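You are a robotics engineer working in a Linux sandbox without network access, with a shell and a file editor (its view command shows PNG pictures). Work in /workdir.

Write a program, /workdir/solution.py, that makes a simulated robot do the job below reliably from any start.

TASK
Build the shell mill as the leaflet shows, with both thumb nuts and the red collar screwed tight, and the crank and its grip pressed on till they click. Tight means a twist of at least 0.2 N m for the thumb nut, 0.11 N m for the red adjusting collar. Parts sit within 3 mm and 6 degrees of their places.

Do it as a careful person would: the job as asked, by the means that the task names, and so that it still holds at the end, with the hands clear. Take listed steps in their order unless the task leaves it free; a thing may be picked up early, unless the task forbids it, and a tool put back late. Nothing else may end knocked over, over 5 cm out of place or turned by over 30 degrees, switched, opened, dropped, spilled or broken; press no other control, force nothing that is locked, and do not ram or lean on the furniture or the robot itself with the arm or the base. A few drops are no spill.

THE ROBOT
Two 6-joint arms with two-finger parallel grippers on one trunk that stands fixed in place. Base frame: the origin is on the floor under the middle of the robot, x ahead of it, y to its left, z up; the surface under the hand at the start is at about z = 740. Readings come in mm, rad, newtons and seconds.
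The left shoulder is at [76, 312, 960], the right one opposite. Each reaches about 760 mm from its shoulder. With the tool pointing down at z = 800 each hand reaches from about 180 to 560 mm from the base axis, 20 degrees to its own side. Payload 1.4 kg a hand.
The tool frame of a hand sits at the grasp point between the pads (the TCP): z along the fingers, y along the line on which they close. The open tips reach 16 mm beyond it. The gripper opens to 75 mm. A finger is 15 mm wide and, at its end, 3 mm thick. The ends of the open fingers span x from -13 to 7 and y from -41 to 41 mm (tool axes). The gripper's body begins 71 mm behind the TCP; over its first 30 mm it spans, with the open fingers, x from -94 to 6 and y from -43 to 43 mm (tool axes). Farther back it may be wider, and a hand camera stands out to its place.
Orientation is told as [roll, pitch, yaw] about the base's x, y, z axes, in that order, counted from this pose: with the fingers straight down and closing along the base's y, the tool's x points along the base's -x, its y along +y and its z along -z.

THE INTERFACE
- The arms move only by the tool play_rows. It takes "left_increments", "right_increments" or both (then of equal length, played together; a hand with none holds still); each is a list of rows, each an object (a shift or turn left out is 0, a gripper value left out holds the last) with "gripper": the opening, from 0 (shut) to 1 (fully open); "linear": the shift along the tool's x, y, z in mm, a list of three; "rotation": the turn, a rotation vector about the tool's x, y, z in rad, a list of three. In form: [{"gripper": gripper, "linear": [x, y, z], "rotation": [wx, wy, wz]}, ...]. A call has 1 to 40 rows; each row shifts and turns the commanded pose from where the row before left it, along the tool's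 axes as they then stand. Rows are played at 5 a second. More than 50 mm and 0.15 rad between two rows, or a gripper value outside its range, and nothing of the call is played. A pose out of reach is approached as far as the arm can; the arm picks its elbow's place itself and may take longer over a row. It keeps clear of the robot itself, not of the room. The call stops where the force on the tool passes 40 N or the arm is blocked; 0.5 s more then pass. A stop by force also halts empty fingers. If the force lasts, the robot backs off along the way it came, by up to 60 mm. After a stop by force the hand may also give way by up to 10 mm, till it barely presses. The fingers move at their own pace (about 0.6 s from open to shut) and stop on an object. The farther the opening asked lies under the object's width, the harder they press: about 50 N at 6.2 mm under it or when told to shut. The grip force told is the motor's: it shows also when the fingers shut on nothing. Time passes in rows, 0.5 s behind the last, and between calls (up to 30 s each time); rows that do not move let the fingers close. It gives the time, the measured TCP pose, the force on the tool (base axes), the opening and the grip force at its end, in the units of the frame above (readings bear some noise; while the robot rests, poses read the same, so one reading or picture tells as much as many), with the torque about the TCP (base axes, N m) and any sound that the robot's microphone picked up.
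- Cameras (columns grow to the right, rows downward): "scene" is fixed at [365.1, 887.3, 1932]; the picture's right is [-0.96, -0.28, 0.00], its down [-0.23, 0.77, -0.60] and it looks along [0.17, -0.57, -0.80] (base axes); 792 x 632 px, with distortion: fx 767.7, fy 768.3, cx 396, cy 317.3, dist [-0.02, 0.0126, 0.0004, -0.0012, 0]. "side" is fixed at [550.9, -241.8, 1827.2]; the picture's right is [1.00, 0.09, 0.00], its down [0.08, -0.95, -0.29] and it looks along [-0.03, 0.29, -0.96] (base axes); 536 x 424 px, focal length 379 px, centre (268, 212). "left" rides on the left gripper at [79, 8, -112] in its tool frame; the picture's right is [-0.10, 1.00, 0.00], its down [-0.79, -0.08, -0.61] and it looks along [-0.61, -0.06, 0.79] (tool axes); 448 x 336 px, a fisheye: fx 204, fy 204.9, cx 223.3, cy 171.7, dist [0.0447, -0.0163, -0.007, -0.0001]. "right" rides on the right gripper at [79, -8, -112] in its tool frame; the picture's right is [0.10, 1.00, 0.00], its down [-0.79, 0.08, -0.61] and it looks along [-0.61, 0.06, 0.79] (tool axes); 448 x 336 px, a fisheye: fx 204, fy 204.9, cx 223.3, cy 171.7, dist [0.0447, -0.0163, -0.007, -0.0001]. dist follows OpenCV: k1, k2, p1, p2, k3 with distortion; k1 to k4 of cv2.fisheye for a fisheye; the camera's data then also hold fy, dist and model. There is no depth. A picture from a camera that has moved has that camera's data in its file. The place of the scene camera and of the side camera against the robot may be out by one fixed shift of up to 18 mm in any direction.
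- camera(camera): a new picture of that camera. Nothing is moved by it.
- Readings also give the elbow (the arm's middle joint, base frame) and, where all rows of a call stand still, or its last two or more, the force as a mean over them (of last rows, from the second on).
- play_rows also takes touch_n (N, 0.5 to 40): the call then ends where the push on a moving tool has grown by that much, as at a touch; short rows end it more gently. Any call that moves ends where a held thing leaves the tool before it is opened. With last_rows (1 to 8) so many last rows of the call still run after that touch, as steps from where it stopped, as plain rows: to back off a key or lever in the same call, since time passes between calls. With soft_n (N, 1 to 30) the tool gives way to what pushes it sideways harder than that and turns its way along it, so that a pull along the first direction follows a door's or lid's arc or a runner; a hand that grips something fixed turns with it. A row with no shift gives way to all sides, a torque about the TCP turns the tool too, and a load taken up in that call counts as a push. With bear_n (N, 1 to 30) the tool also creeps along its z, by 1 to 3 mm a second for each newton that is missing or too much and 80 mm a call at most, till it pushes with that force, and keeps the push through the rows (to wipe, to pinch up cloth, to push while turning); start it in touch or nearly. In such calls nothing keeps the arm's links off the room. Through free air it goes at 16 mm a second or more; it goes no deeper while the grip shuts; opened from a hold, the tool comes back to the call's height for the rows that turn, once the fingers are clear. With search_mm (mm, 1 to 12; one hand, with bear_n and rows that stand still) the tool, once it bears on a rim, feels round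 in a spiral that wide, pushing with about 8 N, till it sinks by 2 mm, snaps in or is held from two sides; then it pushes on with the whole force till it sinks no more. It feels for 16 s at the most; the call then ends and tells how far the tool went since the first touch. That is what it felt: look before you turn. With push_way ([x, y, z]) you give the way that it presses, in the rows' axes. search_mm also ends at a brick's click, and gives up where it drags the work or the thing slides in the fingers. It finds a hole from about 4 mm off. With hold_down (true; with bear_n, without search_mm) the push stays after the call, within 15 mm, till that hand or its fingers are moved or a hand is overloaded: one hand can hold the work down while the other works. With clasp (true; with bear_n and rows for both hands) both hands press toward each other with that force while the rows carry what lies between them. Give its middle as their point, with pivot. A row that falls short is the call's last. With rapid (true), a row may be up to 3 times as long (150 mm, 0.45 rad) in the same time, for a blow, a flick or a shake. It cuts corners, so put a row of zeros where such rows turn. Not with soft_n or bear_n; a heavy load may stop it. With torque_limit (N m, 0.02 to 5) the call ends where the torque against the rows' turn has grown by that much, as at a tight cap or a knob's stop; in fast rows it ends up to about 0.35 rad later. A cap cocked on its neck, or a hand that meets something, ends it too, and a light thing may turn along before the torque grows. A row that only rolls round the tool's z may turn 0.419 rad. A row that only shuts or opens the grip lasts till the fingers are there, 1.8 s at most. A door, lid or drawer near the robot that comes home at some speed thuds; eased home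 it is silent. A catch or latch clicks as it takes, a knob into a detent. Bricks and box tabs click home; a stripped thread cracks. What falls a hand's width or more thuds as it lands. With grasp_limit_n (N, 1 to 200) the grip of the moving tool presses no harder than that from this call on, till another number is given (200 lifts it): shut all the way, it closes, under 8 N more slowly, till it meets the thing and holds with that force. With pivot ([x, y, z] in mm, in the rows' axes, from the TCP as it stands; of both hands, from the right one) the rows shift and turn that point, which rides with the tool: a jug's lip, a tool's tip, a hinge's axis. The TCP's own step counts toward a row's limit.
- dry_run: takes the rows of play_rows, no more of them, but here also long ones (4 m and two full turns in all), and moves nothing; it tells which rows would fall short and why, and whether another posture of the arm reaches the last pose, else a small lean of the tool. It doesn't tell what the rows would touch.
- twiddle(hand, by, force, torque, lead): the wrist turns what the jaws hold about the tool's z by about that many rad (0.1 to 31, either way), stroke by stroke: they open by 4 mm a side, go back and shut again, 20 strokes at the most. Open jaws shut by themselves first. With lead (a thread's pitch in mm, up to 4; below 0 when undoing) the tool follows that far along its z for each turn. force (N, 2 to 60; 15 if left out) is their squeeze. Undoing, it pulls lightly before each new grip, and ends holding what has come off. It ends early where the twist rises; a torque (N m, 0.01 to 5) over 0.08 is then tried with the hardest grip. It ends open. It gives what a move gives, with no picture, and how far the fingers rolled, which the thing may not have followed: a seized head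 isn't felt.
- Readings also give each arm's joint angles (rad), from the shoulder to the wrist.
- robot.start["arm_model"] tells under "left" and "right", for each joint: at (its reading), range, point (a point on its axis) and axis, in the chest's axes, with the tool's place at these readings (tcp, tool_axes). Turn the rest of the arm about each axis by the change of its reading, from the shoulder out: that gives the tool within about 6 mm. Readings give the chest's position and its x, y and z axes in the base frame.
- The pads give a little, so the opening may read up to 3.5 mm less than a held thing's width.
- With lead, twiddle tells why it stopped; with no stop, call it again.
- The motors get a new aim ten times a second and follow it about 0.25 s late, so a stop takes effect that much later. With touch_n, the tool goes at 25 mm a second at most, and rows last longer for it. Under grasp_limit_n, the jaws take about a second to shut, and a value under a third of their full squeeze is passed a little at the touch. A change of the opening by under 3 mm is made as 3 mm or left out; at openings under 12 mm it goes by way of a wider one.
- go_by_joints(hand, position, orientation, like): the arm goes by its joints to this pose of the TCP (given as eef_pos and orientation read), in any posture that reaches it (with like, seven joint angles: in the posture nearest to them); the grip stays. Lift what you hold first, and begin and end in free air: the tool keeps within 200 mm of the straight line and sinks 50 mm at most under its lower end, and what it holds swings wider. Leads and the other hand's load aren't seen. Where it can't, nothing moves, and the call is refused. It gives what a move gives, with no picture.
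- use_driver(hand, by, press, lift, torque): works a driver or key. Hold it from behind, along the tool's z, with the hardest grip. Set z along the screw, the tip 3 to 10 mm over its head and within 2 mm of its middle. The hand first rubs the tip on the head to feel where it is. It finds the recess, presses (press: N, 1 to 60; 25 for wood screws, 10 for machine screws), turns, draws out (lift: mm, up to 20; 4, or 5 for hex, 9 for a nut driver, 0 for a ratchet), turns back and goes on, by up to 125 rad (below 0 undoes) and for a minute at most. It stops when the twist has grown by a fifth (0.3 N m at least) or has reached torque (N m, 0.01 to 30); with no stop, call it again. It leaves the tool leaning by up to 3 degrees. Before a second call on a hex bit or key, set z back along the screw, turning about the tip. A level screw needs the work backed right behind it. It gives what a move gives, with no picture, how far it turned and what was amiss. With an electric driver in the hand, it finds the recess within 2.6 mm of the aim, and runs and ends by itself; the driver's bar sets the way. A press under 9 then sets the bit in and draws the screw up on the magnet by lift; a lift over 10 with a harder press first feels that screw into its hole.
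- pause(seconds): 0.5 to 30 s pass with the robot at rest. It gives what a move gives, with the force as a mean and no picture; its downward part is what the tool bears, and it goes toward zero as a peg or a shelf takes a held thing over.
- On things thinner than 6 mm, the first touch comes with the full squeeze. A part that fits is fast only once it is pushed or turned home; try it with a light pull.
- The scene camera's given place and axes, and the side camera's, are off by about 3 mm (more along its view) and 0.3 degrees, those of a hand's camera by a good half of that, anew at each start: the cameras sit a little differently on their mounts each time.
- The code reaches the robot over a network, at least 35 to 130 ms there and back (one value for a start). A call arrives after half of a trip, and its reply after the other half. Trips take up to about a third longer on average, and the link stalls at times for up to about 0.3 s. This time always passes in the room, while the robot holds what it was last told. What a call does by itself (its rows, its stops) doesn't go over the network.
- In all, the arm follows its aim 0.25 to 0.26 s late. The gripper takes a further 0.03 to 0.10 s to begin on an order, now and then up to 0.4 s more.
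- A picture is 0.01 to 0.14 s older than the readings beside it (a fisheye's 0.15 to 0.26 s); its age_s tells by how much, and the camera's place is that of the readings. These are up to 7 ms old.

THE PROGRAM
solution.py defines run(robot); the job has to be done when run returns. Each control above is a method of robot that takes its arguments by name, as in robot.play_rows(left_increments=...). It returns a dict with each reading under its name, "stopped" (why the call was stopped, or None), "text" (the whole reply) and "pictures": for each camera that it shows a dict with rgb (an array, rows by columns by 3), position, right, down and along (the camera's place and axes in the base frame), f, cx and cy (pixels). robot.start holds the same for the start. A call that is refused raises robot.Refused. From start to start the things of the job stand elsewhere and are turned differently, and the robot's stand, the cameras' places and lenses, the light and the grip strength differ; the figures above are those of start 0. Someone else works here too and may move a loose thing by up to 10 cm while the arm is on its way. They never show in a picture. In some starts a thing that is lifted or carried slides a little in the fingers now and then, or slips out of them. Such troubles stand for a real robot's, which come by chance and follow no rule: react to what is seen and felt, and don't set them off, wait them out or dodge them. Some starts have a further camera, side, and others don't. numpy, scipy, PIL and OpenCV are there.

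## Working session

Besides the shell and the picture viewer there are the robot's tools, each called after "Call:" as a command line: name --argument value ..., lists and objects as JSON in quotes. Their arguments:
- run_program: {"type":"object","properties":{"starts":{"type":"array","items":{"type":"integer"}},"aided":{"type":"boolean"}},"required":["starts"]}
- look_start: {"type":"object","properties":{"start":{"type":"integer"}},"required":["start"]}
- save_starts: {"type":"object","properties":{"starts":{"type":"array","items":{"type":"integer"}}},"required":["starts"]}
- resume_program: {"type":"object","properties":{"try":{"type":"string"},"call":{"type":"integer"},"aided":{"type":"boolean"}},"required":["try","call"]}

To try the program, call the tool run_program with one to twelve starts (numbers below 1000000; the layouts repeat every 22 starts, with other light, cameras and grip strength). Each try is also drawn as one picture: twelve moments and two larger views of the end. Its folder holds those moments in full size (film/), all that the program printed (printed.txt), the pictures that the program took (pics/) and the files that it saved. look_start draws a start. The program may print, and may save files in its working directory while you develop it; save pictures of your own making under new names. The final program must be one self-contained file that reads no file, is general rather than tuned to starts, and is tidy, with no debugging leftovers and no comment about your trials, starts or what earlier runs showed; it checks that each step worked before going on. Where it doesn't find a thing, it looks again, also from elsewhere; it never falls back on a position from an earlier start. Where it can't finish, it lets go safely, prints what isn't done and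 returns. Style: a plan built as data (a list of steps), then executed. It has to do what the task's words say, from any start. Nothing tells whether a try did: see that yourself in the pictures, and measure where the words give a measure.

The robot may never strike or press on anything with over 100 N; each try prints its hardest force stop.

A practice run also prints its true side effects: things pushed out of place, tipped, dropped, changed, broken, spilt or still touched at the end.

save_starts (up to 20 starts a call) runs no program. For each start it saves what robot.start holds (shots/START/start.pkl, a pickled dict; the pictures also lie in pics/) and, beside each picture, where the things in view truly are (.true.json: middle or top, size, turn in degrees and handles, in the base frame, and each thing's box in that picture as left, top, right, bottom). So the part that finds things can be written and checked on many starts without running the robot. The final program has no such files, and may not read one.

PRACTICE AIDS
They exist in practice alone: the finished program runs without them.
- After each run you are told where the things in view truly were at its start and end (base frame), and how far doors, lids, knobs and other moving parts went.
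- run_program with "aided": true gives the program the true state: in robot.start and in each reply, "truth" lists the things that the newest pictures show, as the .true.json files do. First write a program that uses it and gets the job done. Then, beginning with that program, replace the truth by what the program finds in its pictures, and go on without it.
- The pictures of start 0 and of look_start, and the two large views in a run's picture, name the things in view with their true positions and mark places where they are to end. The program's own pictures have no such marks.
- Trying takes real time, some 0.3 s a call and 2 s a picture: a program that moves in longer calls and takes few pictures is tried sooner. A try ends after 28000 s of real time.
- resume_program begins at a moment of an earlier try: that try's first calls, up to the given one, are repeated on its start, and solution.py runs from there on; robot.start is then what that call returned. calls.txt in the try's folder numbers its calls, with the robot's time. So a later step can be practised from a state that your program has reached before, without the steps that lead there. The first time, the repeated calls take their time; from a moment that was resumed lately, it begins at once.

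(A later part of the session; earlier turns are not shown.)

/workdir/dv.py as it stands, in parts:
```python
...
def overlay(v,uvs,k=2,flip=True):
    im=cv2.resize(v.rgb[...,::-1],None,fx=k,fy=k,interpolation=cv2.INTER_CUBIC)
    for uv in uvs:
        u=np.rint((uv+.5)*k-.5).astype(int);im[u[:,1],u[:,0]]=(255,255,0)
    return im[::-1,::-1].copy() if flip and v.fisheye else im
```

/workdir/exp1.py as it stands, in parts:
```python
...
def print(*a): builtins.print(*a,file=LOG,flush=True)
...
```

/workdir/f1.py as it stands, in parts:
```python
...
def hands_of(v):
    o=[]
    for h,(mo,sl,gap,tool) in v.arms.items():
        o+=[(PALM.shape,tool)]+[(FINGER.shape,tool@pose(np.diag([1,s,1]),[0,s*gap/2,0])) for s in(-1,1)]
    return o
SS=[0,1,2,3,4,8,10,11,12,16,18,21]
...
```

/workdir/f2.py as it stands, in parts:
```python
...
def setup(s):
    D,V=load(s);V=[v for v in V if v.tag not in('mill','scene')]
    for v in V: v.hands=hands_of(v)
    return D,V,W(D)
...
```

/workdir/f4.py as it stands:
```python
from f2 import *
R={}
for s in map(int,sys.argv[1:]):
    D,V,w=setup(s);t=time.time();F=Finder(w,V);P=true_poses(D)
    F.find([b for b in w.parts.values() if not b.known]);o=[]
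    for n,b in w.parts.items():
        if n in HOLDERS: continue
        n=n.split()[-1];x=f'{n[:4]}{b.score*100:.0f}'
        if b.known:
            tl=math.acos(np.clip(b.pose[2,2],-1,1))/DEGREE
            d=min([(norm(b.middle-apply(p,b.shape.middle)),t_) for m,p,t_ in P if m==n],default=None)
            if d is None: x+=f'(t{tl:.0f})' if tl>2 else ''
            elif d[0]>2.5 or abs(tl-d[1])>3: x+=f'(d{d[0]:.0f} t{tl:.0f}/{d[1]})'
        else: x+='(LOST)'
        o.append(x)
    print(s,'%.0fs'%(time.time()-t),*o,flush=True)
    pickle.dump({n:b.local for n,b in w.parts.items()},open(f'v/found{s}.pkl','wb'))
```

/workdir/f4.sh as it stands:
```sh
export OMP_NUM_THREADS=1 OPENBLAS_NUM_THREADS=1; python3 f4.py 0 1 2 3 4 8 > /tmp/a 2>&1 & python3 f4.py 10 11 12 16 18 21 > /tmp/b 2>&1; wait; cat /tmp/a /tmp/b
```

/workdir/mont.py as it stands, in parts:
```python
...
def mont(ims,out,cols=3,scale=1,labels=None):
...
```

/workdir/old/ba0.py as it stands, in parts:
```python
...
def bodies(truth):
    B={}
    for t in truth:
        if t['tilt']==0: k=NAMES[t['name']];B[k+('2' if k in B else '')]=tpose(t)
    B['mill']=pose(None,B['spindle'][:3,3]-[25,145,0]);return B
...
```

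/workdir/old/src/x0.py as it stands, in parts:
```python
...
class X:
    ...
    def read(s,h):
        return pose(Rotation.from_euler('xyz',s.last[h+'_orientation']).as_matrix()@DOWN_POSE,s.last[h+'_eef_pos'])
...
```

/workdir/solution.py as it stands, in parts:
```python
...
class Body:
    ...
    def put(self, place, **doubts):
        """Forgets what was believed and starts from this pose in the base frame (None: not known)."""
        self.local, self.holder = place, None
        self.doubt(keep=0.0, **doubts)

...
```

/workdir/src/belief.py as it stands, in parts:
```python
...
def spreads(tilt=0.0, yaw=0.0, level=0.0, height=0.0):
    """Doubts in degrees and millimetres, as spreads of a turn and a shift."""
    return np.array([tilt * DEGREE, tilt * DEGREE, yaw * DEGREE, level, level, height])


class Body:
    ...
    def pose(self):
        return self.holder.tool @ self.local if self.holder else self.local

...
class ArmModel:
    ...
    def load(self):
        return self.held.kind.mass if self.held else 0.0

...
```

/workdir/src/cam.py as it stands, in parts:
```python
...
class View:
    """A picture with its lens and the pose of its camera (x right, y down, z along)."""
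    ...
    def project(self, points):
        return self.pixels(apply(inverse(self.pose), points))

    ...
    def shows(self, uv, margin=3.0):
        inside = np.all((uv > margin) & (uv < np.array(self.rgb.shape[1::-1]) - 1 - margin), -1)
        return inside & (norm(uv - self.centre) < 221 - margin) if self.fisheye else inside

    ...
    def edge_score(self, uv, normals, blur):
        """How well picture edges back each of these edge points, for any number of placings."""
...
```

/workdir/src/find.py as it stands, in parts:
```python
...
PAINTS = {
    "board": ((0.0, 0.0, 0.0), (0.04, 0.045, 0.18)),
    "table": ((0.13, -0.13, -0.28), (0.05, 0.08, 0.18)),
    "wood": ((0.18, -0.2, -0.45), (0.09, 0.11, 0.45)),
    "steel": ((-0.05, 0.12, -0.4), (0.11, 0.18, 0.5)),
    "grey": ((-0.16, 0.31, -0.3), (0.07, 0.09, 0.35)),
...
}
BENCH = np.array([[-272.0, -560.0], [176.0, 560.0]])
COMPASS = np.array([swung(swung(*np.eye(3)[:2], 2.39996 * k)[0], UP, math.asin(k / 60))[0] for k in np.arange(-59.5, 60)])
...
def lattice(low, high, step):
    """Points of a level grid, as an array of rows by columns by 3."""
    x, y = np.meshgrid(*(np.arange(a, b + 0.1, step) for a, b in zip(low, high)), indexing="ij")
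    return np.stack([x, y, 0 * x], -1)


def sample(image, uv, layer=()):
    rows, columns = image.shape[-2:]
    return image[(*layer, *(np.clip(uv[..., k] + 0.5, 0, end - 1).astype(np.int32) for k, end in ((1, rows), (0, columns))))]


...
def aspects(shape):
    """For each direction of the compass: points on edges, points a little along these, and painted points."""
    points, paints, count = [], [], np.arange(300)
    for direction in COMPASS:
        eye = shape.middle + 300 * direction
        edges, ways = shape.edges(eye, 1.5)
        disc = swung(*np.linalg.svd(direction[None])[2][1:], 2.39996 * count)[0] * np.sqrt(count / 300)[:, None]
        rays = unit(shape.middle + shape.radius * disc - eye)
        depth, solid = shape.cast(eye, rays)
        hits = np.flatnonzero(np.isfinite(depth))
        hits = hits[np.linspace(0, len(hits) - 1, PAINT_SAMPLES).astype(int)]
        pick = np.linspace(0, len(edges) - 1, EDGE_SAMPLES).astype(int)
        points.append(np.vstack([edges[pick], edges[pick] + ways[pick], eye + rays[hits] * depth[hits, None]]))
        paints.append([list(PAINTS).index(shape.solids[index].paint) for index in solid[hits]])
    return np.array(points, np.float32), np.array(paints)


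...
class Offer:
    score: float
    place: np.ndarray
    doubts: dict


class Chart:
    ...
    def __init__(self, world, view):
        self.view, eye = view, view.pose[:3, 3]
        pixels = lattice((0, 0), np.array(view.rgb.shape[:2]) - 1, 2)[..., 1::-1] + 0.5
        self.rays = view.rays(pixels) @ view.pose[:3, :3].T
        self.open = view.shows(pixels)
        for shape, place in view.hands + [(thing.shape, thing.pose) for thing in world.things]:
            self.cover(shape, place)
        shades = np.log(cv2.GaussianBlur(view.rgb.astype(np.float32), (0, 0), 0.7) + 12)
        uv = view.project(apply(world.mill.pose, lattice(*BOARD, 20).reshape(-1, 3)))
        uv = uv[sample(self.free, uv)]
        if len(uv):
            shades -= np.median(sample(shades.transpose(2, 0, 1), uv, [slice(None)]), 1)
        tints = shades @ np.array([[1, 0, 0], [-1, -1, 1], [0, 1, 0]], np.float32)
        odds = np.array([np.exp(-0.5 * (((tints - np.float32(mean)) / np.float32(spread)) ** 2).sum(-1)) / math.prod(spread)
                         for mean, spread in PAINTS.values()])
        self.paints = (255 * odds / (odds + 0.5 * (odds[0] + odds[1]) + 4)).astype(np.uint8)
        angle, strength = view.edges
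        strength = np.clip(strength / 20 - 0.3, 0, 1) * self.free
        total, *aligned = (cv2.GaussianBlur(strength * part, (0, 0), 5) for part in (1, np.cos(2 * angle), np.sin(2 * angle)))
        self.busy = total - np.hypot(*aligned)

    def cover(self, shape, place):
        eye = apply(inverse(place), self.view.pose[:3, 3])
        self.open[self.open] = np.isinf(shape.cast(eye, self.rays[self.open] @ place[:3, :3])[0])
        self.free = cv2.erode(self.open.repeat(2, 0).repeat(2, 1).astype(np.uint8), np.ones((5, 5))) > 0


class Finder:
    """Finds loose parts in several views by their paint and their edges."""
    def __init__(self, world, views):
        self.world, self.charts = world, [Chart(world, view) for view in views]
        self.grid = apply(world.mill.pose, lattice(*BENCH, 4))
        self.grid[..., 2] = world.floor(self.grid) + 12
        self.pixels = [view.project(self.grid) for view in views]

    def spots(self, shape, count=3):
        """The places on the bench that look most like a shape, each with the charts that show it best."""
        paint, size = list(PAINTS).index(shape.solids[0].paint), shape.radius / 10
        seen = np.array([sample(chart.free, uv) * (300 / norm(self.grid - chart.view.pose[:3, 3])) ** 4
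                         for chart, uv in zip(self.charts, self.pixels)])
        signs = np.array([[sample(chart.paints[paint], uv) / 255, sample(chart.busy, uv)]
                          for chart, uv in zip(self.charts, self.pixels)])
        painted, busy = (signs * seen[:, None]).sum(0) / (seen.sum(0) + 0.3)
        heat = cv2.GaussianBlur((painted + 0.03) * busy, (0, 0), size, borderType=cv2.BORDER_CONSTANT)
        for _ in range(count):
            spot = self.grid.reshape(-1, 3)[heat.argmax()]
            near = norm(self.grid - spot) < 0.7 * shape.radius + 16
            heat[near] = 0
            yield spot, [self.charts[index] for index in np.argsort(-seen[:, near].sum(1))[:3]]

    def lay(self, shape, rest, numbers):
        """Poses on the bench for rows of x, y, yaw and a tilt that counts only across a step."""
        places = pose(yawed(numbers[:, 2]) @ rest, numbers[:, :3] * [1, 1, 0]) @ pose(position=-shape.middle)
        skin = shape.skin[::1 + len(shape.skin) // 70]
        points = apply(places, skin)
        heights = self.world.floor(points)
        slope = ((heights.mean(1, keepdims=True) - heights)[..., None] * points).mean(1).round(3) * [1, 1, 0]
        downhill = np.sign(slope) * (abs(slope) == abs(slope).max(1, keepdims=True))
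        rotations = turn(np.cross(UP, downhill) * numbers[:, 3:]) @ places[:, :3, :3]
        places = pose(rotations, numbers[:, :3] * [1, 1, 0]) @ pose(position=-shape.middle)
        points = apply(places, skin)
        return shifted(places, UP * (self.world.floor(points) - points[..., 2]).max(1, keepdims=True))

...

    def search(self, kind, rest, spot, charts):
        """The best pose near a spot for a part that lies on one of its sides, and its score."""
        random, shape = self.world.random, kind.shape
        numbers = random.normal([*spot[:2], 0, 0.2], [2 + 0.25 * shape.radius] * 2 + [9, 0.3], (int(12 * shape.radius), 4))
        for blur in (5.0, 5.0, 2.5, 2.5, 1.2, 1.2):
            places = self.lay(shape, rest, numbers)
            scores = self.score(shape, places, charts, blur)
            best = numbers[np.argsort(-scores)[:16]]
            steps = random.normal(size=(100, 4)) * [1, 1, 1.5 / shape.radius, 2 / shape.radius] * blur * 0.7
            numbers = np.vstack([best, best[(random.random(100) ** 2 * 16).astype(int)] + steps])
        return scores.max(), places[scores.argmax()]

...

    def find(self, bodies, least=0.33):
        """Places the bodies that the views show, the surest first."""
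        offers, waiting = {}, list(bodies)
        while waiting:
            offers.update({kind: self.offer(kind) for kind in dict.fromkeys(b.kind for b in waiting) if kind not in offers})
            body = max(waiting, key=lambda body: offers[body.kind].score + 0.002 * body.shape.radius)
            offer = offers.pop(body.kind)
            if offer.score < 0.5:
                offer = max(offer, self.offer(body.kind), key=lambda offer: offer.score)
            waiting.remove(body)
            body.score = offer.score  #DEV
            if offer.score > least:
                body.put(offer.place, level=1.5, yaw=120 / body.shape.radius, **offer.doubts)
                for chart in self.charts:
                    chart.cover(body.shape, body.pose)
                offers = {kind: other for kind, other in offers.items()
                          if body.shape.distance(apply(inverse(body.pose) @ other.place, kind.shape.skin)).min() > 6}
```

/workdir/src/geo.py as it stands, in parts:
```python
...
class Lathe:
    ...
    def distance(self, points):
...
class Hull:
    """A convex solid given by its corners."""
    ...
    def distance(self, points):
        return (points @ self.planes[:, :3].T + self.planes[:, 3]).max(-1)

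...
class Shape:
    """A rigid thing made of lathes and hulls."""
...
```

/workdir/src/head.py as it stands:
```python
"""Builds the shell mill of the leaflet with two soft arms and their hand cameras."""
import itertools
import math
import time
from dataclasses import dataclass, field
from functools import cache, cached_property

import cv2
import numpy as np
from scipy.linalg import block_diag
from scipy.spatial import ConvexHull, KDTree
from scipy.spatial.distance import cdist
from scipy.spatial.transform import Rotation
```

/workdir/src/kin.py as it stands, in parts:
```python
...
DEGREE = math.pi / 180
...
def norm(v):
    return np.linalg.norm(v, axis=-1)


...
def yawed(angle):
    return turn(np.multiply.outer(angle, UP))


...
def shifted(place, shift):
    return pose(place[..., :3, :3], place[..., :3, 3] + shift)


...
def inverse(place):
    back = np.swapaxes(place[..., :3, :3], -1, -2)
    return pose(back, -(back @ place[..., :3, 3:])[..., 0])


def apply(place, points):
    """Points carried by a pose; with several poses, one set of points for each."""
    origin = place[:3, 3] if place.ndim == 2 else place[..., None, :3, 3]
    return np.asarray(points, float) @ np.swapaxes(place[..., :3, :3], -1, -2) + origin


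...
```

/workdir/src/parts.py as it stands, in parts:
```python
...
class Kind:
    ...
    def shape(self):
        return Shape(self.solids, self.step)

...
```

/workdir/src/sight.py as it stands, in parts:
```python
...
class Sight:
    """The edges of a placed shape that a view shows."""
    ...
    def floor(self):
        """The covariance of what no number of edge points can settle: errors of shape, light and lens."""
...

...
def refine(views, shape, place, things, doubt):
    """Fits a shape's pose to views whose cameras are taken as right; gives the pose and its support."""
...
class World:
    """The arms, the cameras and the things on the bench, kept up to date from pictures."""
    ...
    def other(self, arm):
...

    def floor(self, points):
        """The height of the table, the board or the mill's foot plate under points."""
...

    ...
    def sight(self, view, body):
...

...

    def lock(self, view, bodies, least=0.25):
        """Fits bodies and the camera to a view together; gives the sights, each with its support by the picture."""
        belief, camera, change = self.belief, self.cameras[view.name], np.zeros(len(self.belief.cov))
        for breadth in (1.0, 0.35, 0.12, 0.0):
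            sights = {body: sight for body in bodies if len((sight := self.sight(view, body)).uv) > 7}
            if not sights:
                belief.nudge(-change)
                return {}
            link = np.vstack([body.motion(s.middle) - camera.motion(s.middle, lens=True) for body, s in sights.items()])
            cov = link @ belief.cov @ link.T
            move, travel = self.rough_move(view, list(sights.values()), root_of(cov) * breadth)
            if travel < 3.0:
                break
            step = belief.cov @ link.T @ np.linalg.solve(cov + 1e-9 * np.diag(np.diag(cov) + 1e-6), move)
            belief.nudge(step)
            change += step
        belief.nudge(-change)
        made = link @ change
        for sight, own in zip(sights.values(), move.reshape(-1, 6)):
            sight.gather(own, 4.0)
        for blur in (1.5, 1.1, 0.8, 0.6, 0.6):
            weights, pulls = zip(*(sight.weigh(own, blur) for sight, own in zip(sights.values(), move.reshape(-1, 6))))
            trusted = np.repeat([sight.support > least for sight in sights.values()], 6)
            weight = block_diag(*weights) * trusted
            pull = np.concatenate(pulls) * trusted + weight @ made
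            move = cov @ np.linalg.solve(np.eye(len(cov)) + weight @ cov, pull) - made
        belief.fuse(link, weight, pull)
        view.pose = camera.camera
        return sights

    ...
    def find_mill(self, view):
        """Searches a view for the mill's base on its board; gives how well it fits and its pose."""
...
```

View /workdir/v/a.jpg

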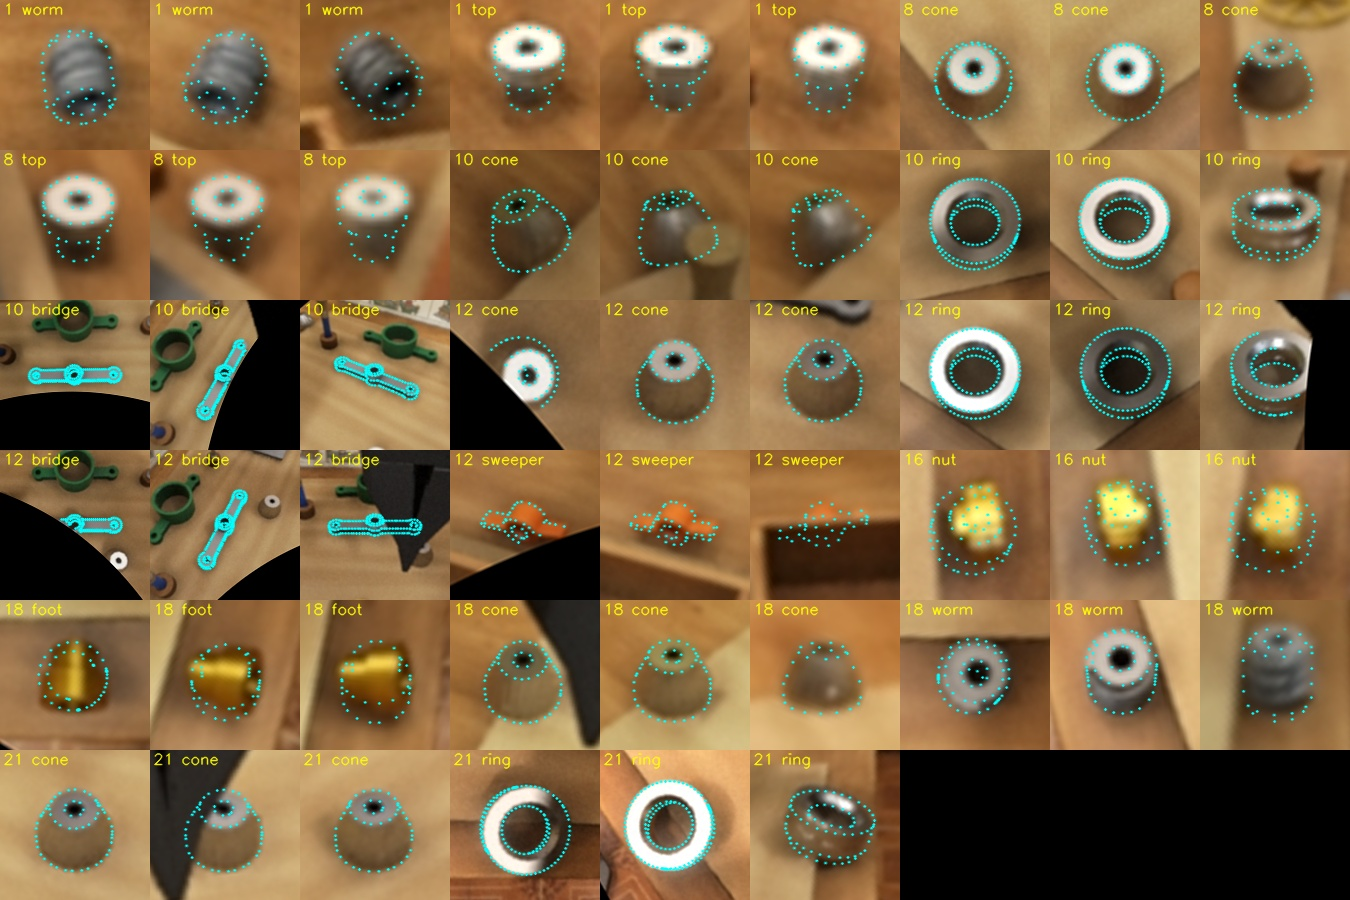

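```bash
cd /workdir && cat > f6.py <<'E'
from f2 import *
from tr import truth
ims=[];lb=[]
for s in range(22):
    st=pickle.load(open(f'shots/{s}/start.pkl','rb'));v=View('scene',st['pictures']['scene'])
    fit,m=World.find_mill(None,v)
    g=apply(m,lattice((-330,-680),(400,600),3.5))-[0,0,9];uv=v.project(g).astype('f')
    im=cv2.remap(v.rgb,uv[...,0],uv[...,1],cv2.INTER_LINEAR)[...,::-1].copy();im[int(510/3.5),::2]=(255,255,0);im[int(55/3.5),::2]=(255,255,0);im[::2,int(180/3.5)]=(255,255,0)
    ims.append(im[::-1,::-1].copy());lb.append(s)
mont(ims,'v/a.jpg',5,1,lb)
E
rm -f v/a.jpg; python3 f6.py
```

```text
(no output)
```

View /workdir/v/a.jpg

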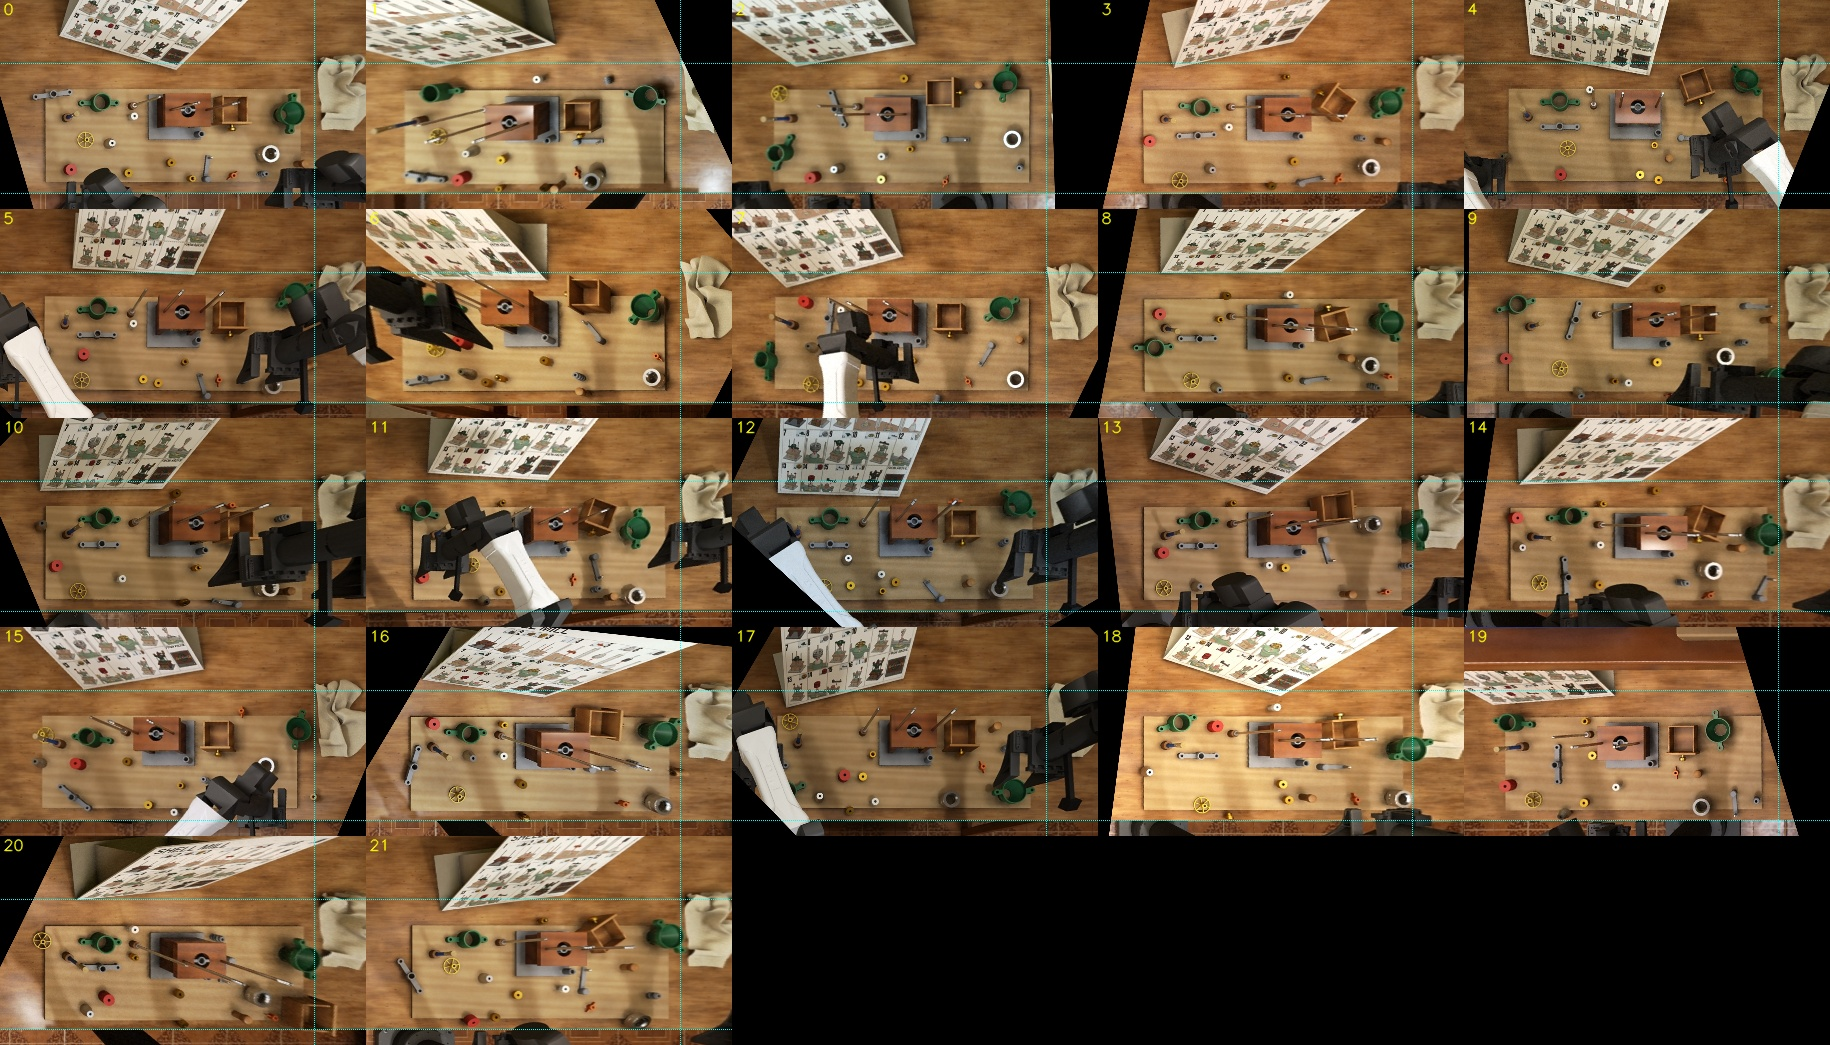

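```bash
cd /workdir && cat > f7.py <<'E'
from f2 import *
from scipy.optimize import minimize
def leaf(w,d,h): return Shape([Hull('white',[(x,y,z) for y in(-w,w) for x,z in((0,0),(d,h),(2*d,0))])],12.)
def fs(view,shape,best):
    for span,step,yaws,blur in((160,5.,range(-24,25,4),5.),(15,2.,range(-3,4),2.5)):
        line=np.arange(-span,span+.1,step);shifts,found=np.array(list(itertools.product(line,line,[0.]))),[]
        for yaw in yaws:
            place=best@pose(yawed(yaw*DEGREE));sight=Sight(view,shape,place,spacing=10.);uv=view.project(sight.points+shifts[:,None])
            sc=(view.edge_score(uv,sight.normals,blur)*view.shows(uv)).mean(1);found.append((sc.max(),shifted(place,shifts[sc.argmax()])))
        fit,best=max(found,key=lambda e:e[0])
    return fit,best
ims=[]
for s in(0,1,12,16):
    D,V=load(s);VV=[v for v in V if v.name=='left']
    for v in V: v.hands=hands_of(v)
    fit,p=fs(VV[7],leaf(210,100,280),D['mill']@pose(position=[190,200,-9]))
    o=[]
    for w,d,h in itertools.product((208,210,212),(80,90,95,100,105,110),(275,279,283,287)):
        sh=leaf(w,d,h);q=p
        for _ in range(2): q,su=refine(VV,sh,q,[],spreads(yaw=3,level=10))
        o.append((su,w,d,h,q))
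    o.sort(key=lambda e:-e[0]);print(s,fit,[np.round(a[:4],2).tolist() for a in o[:4]],o[0][4][:3,3]-D['mill'][:3,3])
    for v in VV[7:9]: ims.append(overlay(v,[Sight(v,leaf(*o[0][1:4]),o[0][4]).uv],1))
mont(ims,'v/a.jpg',4)
E
rm -f v/a.jpg; python3 f7.py
```

```text
0 0.3642667 [[0.41, 210.0, 110.0, 275.0], [0.41, 208.0, 110.0, 275.0], [0.4, 212.0, 110.0, 275.0], [0.37, 212.0, 105.0, 275.0]] [217.83 184.74  -9.  ]
1 0.31355223 [[0.3, 208.0, 110.0, 275.0], [0.29, 208.0, 105.0, 275.0], [0.29, 210.0, 110.0, 275.0], [0.29, 208.0, 100.0, 275.0]] [214.42 133.72  -9.  ]
12 0.2610435 [[0.27, 208.0, 105.0, 283.0], [0.26, 210.0, 90.0, 283.0], [0.26, 208.0, 110.0, 283.0], [0.25, 210.0, 95.0, 283.0]] [314.6  238.38  -9.  ]
16 0.24428988 [[0.47, 208.0, 110.0, 275.0], [0.46, 208.0, 105.0, 275.0], [0.46, 208.0, 100.0, 275.0], [0.46, 210.0, 110.0, 275.0]] [185.06 189.18  -9.  ]
```

View /workdir/v/a.jpg

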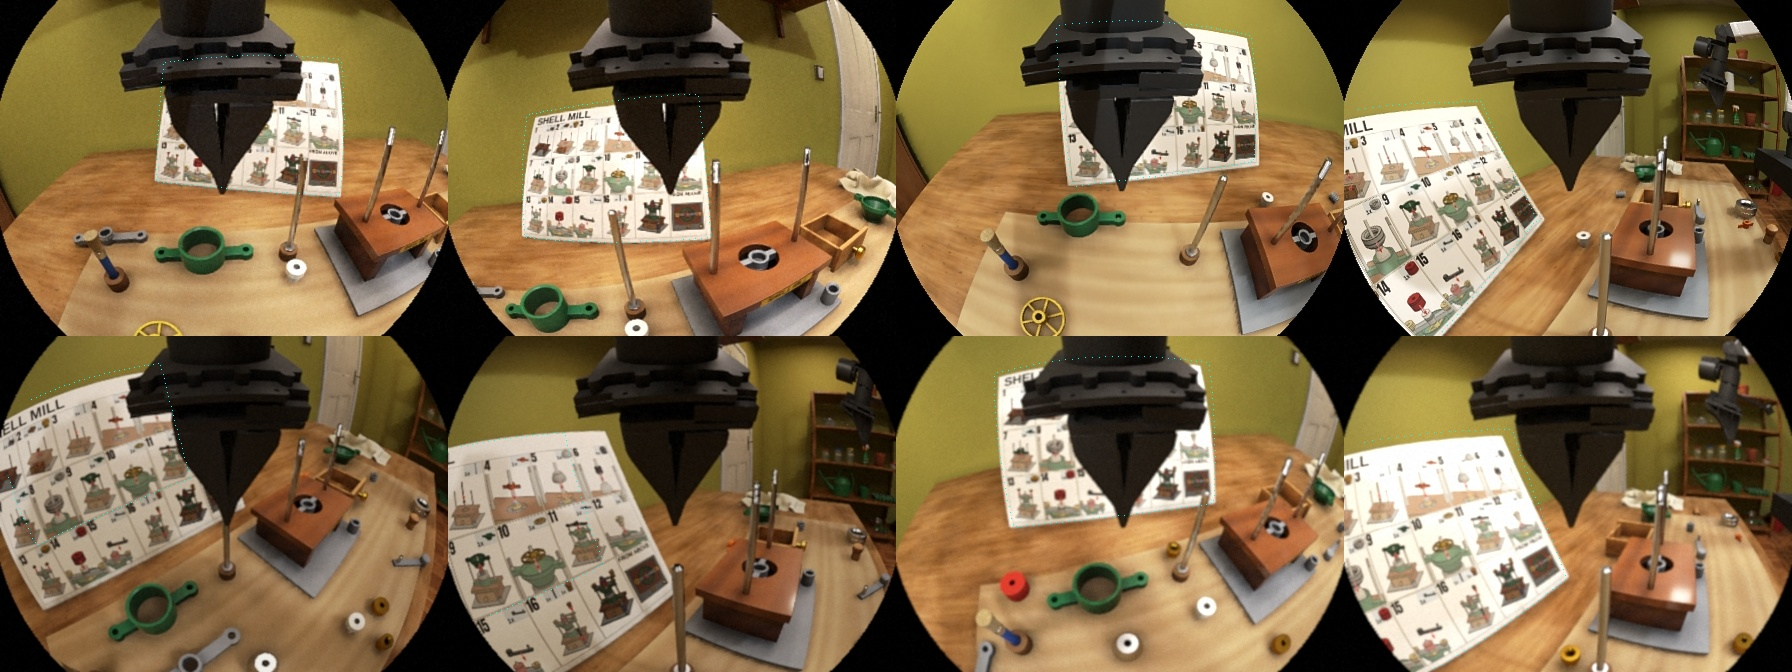

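```bash
cd /workdir && python3 - <<'E'
p='/workdir/src/find.py';s=open(p).read()
a=s.index('        self.grid = apply(world.mill.pose');b=s.index('    def lay(')
s=s[:a]+'''        self.grid = apply(world.mill.pose, lattice(*BENCH, 4))
        self.grid[..., 2] = world.floor(self.grid) + 12
        self.pixels = [view.project(self.grid) for view in views]
        self.nearness = [(300 / norm(self.grid - view.pose[:3, 3])) ** 4 for view in views]
        pale = self.from_above([chart.paints[[PAINT["grey"], PAINT["white"]]].max(0) / 255 for chart in self.charts], 1e-3)
        pale = cv2.morphologyEx((pale > 0.5).astype(np.uint8), cv2.MORPH_CLOSE, np.ones((5, 9)))
        _, labels, stats, _ = cv2.connectedComponentsWithStats(cv2.morphologyEx(pale, cv2.MORPH_OPEN, np.ones((10, 19))))
        self.clutter = (labels > 0) & (stats[labels, cv2.CC_STAT_AREA] > 400)

    def weights(self):
        return np.array([sample(chart.free, uv) for chart, uv in zip(self.charts, self.pixels)]) * self.nearness

    def from_above(self, images, caution=0.2):
        """One image for each chart, merged into a map of the bench."""
        weights = self.weights()
        return (weights * [sample(image, uv) for image, uv in zip(images, self.pixels)]).sum(0) / (weights.sum(0) + caution)

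    def spots(self, shape, count=3):
        """The places on the bench that look most like a shape, each with the charts that show it best."""
        painted = self.from_above([chart.paints[PAINT[shape.solids[0].paint]] / 255 for chart in self.charts])
        busy = self.from_above([chart.busy for chart in self.charts]) * (1 - cv2.dilate(self.clutter * 1.0, np.ones((13, 13))))
        heat = cv2.GaussianBlur((painted + 0.03) * busy, (0, 0), shape.radius / 10, borderType=cv2.BORDER_CONSTANT)
        for _ in range(count):
            spot = self.grid.reshape(-1, 3)[heat.argmax()]
            near = norm(self.grid - spot) < 0.7 * shape.radius + 16
            heat[near] = 0
            yield spot, [self.charts[index] for index in np.argsort(-self.weights()[:, near].sum(1))[:3]]

'''+s[b:]
s=s.replace('BENCH = np.array([[-272.0, -560.0], [176.0, 560.0]])','PAINT = {name: index for index, name in enumerate(PAINTS)}\nBENCH = np.array([[-276.0, -600.0], [260.0, 560.0]])').replace('list(PAINTS).index(shape.solids[index].paint)','PAINT[shape.solids[index].paint]')
open(p,'w').write(s)
E
cat > f3.py <<'E'
from f2 import *
ims=[]
for s in SS:
    D,V,w=setup(s);F=Finder(w,V)
    im=np.stack([F.from_above([c.view.rgb[...,k] for c in F.charts],1e-3) for k in(2,1,0)],-1).astype('u1');im[F.clutter,2]=0
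    b=F.from_above([c.busy for c in F.charts])*(1-cv2.dilate(F.clutter*1.,np.ones((13,13))))
    ims+=[im,cv2.cvtColor((np.sqrt(b.clip(0))*400).clip(0,255).astype('u1'),cv2.COLOR_GRAY2BGR)]
mont([i[::-1,::-1].copy() for i in ims],'v/a.jpg',6,1)
E
rm -f v/a.jpg; python3 f3.py
```

```text
(no output)
```

View /workdir/v/a.jpg

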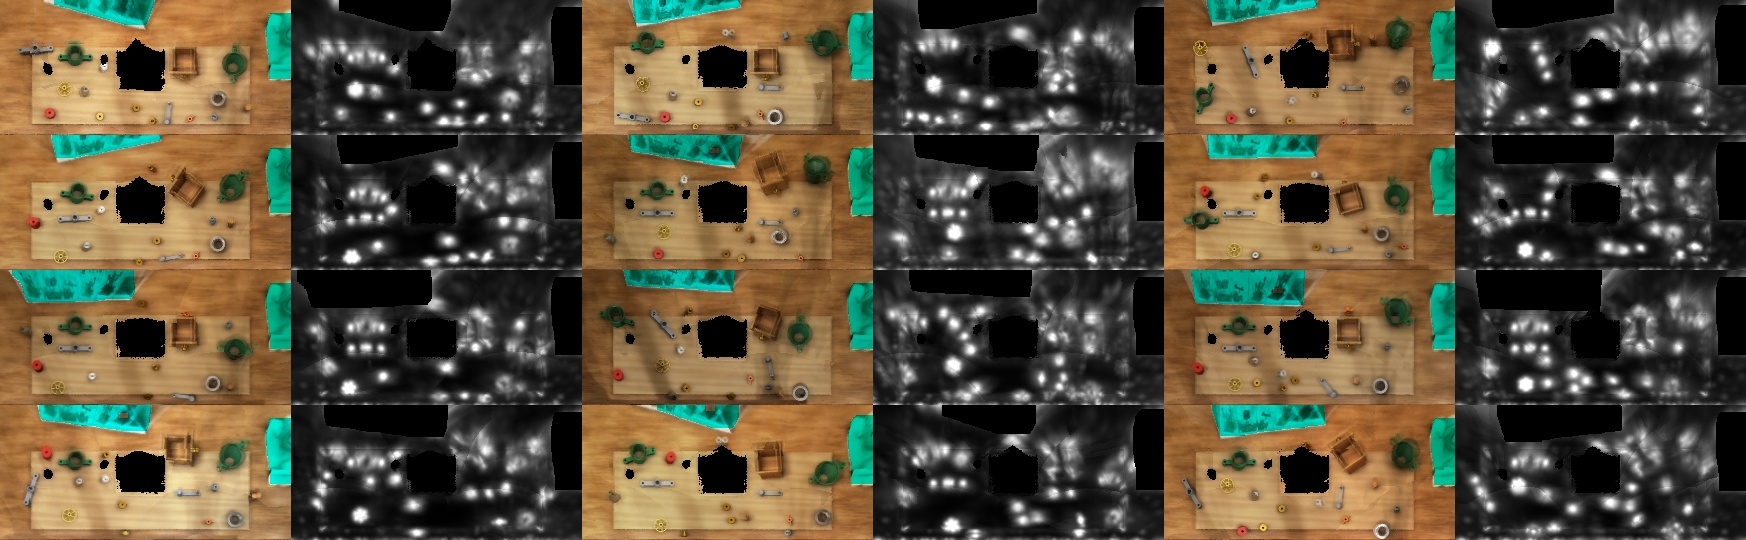

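```bash
cd /workdir && python3 - <<'E'
p='/workdir/src/find.py';s=open(p).read()
s=s.replace("np.ones((10, 19))","np.ones((9, 19))").replace("least=0.33","least=0.25")
open(p,'w').write(s)
E
sh f4.sh
```

```text
0 16s draw50 foot72 swee52 cone66 worm67 hous80 ring56 hopp66 guar73 brid64 top70 coll80 cran65 grip53 nut79 nut71
1 16s draw51 foot63(d1 t5/0) swee56 cone74 worm48 hous76 ring59 hopp64 guar73 brid70 top57 coll86 cran66 grip51 nut80 nut67
2 13s draw55 foot65 swee60 cone71 worm62 hous74 ring62 hopp63 guar71 brid71 top73 coll80 cran74 grip44(t44) nut78 nut64
3 14s draw60 foot54 swee57 cone67 worm63 hous72 ring58 hopp69 guar70 brid72 top64 coll74 cran58(t3) grip66 nut68 nut76
4 12s draw57(d3 t0/0) foot71 swee59 cone50 worm70 hous72 ring62 hopp61 guar73 brid69 top66 coll86 cran74 grip57 nut80 nut69
8 14s draw50 foot63 swee51 cone38(d405 t18/0) worm49 hous59 ring51 hopp60 guar75 brid66 top62(d403 t0/0) coll72 cran53 grip49 nut77 nut58
10 20s draw48 foot66 swee42(d1 t6/0) cone40(d1 t21/17) worm53 hous72 ring51 hopp65 guar75 brid67 top72 coll73 cran55(t17) grip39 nut66 nut56(d1 t48/45)
11 18s draw49 foot56 swee53 cone54 worm57 hous73 ring59 hopp69 guar71 brid76 top75 coll82 cran63 grip34(t2) nut78 nut66
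12 17s draw48 foot68 swee35(d18 t57/90) cone68 worm58 hous76 ring50 hopp62(d3 t1/0) guar77 brid69 top67 coll76 cran58 grip53 nut77 nut75
16 16s draw50 foot60 swee51 cone61 worm49 hous66 ring53 hopp59 guar68 brid63(d3 t5/0) top61 coll80 cran63 grip37(t88) nut76 nut26
18 16s draw58 foot29(d2 t0/77) swee47 cone59(d712 t99/0) worm24(LOST) hous75 ring51 hopp65 guar75 brid70 top62 coll82 cran62 grip51 nut78 nut74
21 15s draw51(d3 t1/0) foot50 swee54 cone70 worm49 hous75 ring48(d3 t15/22) hopp55 guar70 brid61 top62 coll77 cran67 grip47 nut78 nut68(d1 t4/0)
```

```bash
cd /workdir && python3 - <<'E'
p='/workdir/src/find.py';s=open(p).read()
a=s.index('    def search(')
s=s[:a]+'''    def search(self, shape, rest, spot, charts, crowd):
        """The score and the pose of the best fit near a spot, for a shape that lies on one of its sides."""
        random = self.world.random
        numbers = random.normal([*spot[:2], 0, 0.2], [2 + 0.22 * shape.radius] * 2 + [9, 0.35],
                                (int(crowd * (2 + shape.radius / 8)), 4))
        for blur in (5.0, 2.5, 2.5, 2.5, 1.2, 1.2)[int(shape.radius < 25):]:
            places = self.lay(shape, rest, numbers)
            scores = self.score(shape, places, charts, blur)
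            best = numbers[np.argsort(-scores)[:crowd // 5]]
            steps = random.normal(size=(crowd, 4)) * [1, 1, 2 / shape.radius, 2 / shape.radius] * blur * 0.6
            numbers = np.vstack([best, best[(random.random(crowd) ** 2 * len(best)).astype(int)] + steps])
        return scores.max(), places[scores.argmax()]

    def offer(self, shape, place, charts):
        outline = apply(place, shape.middle + (shape.skin - shape.middle) * (1 + 3 / shape.radius))
        loose = np.ptp(self.world.floor(outline)) > 1 or abs(place[2, 2]) < 0.9
        doubts = dict(tilt=5.0, height=1.5) if loose else dict(tilt=0.3, height=0.2)
        place, support = refine([chart.view for chart in charts], shape, place, self.world.things,
                                spreads(yaw=6.0, level=3.0, **doubts))
        score = (self.score(shape, place[None], charts, 1.2)[0] + support) / 2
        return Offer(score * (0.95 + 0.05 * place[2, 2]), shape, place, doubts)

    def offers(self, kind, count):
        """The best fit of a kind at each of its likeliest spots."""
        tries = [(self.search(kind.shape, rest, spot, charts, 50), rest, spot, charts)
                 for spot, charts in self.spots(kind.shape, count) for rest in kind.rests]
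        bar = 0.6 * max(score for (score, _), *_ in tries)
        for (score, place), rest, spot, charts in tries:
            if score > bar:
                yield self.offer(kind.shape, place, charts)
                yield self.offer(kind.shape, self.search(kind.shape, rest, spot, charts, 120)[1], charts)

    def share_out(self, bodies, count):
        """Gives each body a site of its own, so that together they fit best."""
        offers = [offer for kind in dict.fromkeys(body.kind for body in bodies) for offer in self.offers(kind, count)]
        sites, best, scores = [], {}, np.zeros((len(bodies), len(offers) + len(bodies)))
        for offer in sorted(offers, key=lambda offer: -offer.score):
            site = next((index for index, first in enumerate(sites) if first.meets(offer)), len(sites))
            sites[len(sites):] = [offer][len(sites) - site:]
            for row, body in enumerate(bodies):
                if body.shape is offer.shape:
                    scores[row, site] = best.setdefault((row, site), offer).score
        for row, site in zip(*linear_sum_assignment(-np.maximum(scores, 0.22))):
            body = bodies[row]
            body.score = scores[row, site]
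            if body.score > 0.22:
                body.put(best[row, site].place, level=1.5, yaw=120 / body.shape.radius, **best[row, site].doubts)
                for chart in self.charts:
                    chart.cover(body.shape, body.pose)

    def find(self, bodies):
        self.share_out([body for body in bodies if body.shape.radius > 30], 3)
        self.share_out([body for body in bodies if body.shape.radius <= 30], 6)
'''
s=s.replace('''    score: float
    place: np.ndarray
    doubts: dict
''','''    """A pose in which a shape may lie."""
    score: float
    shape: Shape
    place: np.ndarray
    doubts: dict

    def meets(self, other):
        return self.shape.distance(apply(inverse(self.place) @ other.place, other.shape.skin)).min() < -1
''').replace('''            sites[len(sites):] = [offer][len(sites) - site:]
''','''            if site == len(sites):
                sites.append(offer)
''')
open(p,'w').write(s)
p='/workdir/src/head.py';s=open(p).read().replace('from scipy.spatial import C','from scipy.optimize import linear_sum_assignment\nfrom scipy.spatial import C');open(p,'w').write(s)
E
sh f4.sh
```

```text
0 12s draw50 foot72 swee52 cone66 worm67 hous80 ring56 hopp65 guar73 brid62 top68 coll81 cran0(LOST) grip52(t2) nut78 nut79
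1 12s draw51 foot61 swee56 cone74 worm46 hous77 ring24(d298 t125/0) hopp44 guar74 brid70 top57 coll85 cran66 grip51 nut80 nut80
2 12s draw46(d22 t180/0) foot65 swee60(d1 t3/0) cone70 worm62 hous74 ring0(LOST) hopp63 guar70 brid73 top72 coll79 cran74 grip40(t44) nut78 nut77
3 13s draw60 foot55 swee56 cone67 worm63 hous72 ring0(LOST) hopp69 guar70 brid71 top65 coll76 cran58(t3) grip68 nut76 nut75
4 11s draw56(d3 t0/0) foot70 swee61 cone49 worm70 hous73 ring15(LOST) hopp61 guar73 brid69 top65 coll86 cran74 grip57 nut80 nut79
8 12s draw50 foot64 swee50 cone60 worm49 hous60 ring52 hopp0(LOST) guar75 brid66 top61(d403 t0/0) coll71 cran53 grip49 nut76 nut76
10 14s draw47 foot66 swee41(d1 t7/0) cone50(d722 t100/17) worm54 hous72 ring10(LOST) hopp65 guar75 brid67 top72 coll73 cran0(LOST) grip25(t8) nut65 nut66
11 14s draw48 foot57 swee55 cone53 worm58 hous73 ring15(LOST) hopp41 guar71 brid77 top76 coll81 cran0(LOST) grip31(t76) nut77 nut77
12 11s draw47 foot68 swee40(d16 t58/90) cone69 worm57(d1 t180/0) hous76 ring0(LOST) hopp63(d3 t1/0) guar78 brid69 top67 coll77 cran59 grip53 nut77 nut77
16 13s draw50 foot61 swee51 cone61 worm49 hous65 ring0(LOST) hopp0(LOST) guar68 brid63(d2 t5/0) top61 coll80 cran63 grip34(t104) nut76 nut74
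18 10s draw56 foot41(d203 t55/77) swee47 cone50 worm44(d449 t0/0) hous75 ring34(d151 t99/0) hopp63 guar74 brid70 top61 coll82 cran62 grip50 nut79 nut78
21 12s draw44(d3 t178/0) foot50 swee54 cone71 worm51(d1 t180/0) hous74 ring12(LOST) hopp19(LOST) guar71 brid61 top62 coll75 cran67 grip47 nut77 nut76
```

```bash
cd /workdir && python3 - <<'E'
p='/workdir/src/find.py';s=open(p).read()
s=s.replace("other.shape.skin)).min() < -1","other.shape.skin)) < 3).mean() > 0.05").replace("return self.shape.distance(apply(inverse(self.place)","return (self.shape.distance(apply(inverse(self.place)")
s=s.replace("def share_out(self, bodies, count):","def share_out(self, bodies, count, least):").replace("if body.score > 0.22:","if body.score > least:")
a=s.index('    def find(self')
s=s[:a]+'''    def find(self, bodies):
        """Places the large parts first, and among these the clearest first, as each find hides false leads."""
        for large, least in itertools.product((True, False), (0.55, 0.44, 0.22)):
            waiting = [body for body in bodies if not body.known and (body.shape.radius > 30) == large]
            self.share_out(waiting, 3 if large else 5, least)
'''
open(p,'w').write(s)
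E
sh f4.sh
```

```text
0 13s draw50 foot71 swee51 cone66 worm67 hous80 ring56 hopp65 guar73 brid62 top68 coll81 cran65 grip53 nut80 nut70
1 13s draw51 foot64(d1 t4/0) swee56 cone74 worm51(d2 t84/90) hous77 ring59 hopp63 guar73 brid70 top59 coll85 cran66 grip52 nut80 nut67
2 12s draw55 foot66 swee60(d1 t3/0) cone71 worm61 hous74 ring61 hopp63 guar69 brid73 top72 coll80 cran74 grip44(t43) nut79 nut64
3 11s draw60 foot54 swee57 cone67 worm64 hous72 ring22(LOST) hopp69 guar70 brid71 top65 coll75 cran58(t3) grip68 nut76 nut67
4 10s draw56(d3 t0/0) foot70 swee57(d1 t3/0) cone48 worm70 hous73 ring62 hopp61 guar73 brid69 top66 coll86 cran74 grip57 nut80 nut68
8 15s draw50 foot64 swee51 cone60 worm49 hous60 ring52 hopp60 guar75 brid66 top52 coll72 cran54 grip49 nut78 nut59
10 18s draw47 foot66 swee42(d1 t4/0) cone39(d1 t21/17) worm54 hous72 ring25(d622 t7/0) hopp65 guar51 brid67 top72 coll74 cran52(t32) grip36 nut56(d1 t48/45) nut68
11 18s draw48 foot55 swee55 cone54 worm58 hous73 ring26(d144 t80/0) hopp69 guar71 brid77 top76 coll80 cran62 grip32(t2) nut78 nut67
12 13s draw47 foot67 swee40(d2 t84/90) cone68 worm57 hous76 ring24(d584 t0/0) hopp63(d3 t1/0) guar54 brid69 top68 coll76 cran59 grip54 nut78 nut75
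16 17s draw50 foot60 swee51 cone61 worm48 hous65 ring11(LOST) hopp61 guar68 brid63(d2 t5/0) top62 coll80 cran63 grip31(t50) nut76 nut24(d2 t176/90)
18 12s draw56 foot36(d432 t81/77) swee47 cone50 worm59 hous75 ring51 hopp63 guar75 brid70 top61 coll83 cran62 grip50 nut75 nut79
21 15s draw50(d3 t1/0) foot49 swee54 cone70 worm51 hous74 ring13(LOST) hopp55(d3 t1/0) guar70 brid61 top62 coll76 cran67 grip47 nut77 nut65(d1 t5/0)
```

```bash
cd /workdir && python3 - <<'E'
p='/workdir/src/find.py';s=open(p).read()
s=s.replace("self.busy = total - np.hypot(*aligned)","self.busy = total - 0.75 * np.hypot(*aligned)")
a=s.index('        for large, least in')
s=s[:a]+'''        for radius, count, least in ((30, 4, 0.46), (0, 5, 0.46), (0, 5, 0.36), (0, 5, 0.22)):
            self.share_out([body for body in bodies if not body.known and body.shape.radius > radius], count, least)
'''
open(p,'w').write(s)
E
sh f4.sh
```

```text
0 12s draw50 foot72 swee52 cone67 worm68 hous80 ring55 hopp65 guar73 brid61 top68 coll80 cran65 grip53 nut70 nut78
1 11s draw51 foot63(d1 t4/0) swee56 cone75 worm51(d2 t84/90) hous77 ring59 hopp64 guar74 brid70 top58 coll84 cran67 grip52 nut80 nut66
2 13s draw55 foot65 swee60 cone71 worm62 hous74 ring62 hopp64 guar70 brid73 top72 coll79 cran75 grip43(t44) nut78 nut66
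3 13s draw59 foot54 swee58 cone67 worm63 hous72 ring56 hopp68 guar70 brid71 top65 coll75 cran58 grip67 nut67 nut76
4 11s draw57(d3 t0/0) foot72 swee61 cone49 worm70 hous73 ring62 hopp60 guar72 brid69 top66 coll86 cran74 grip57 nut80 nut70
8 11s draw50 foot64 swee50 cone60 worm49 hous59 ring51 hopp60 guar75 brid66 top52 coll70 cran53 grip48 nut57 nut77
10 16s draw47 foot66 swee42(d1 t7/0) cone43(d738 t100/17) worm54 hous72 ring51 hopp65 guar75(d3 t1/0) brid65 top71 coll74 cran55(t15) grip39 nut67 nut57
11 15s draw48 foot57 swee54 cone52 worm57 hous73 ring60 hopp69 guar71 brid77 top76 coll82 cran63 grip33 nut78 nut67
12 15s draw47 foot67 swee40(d1 t84/90) cone68 worm57 hous76 ring50 hopp62(d3 t1/0) guar77 brid69 top67 coll75 cran59(t2) grip53 nut78 nut74
16 15s draw51 foot59 swee51 cone62 worm49 hous65 ring51 hopp61 guar68 brid62(d2 t5/0) top61 coll81 cran63 grip39(t86) nut77 nut27
18 12s draw58 foot30(d2 t0/77) swee47 cone50 worm59 hous75 ring52 hopp65 guar75 brid70 top61 coll82 cran62 grip52 nut79 nut79
21 13s draw59 foot48 swee54 cone70 worm51(d1 t180/0) hous75 ring47(d3 t16/22) hopp55(d3 t1/0) guar71 brid61 top62 coll75 cran69 grip47 nut78 nut66(d1 t3/0)
```

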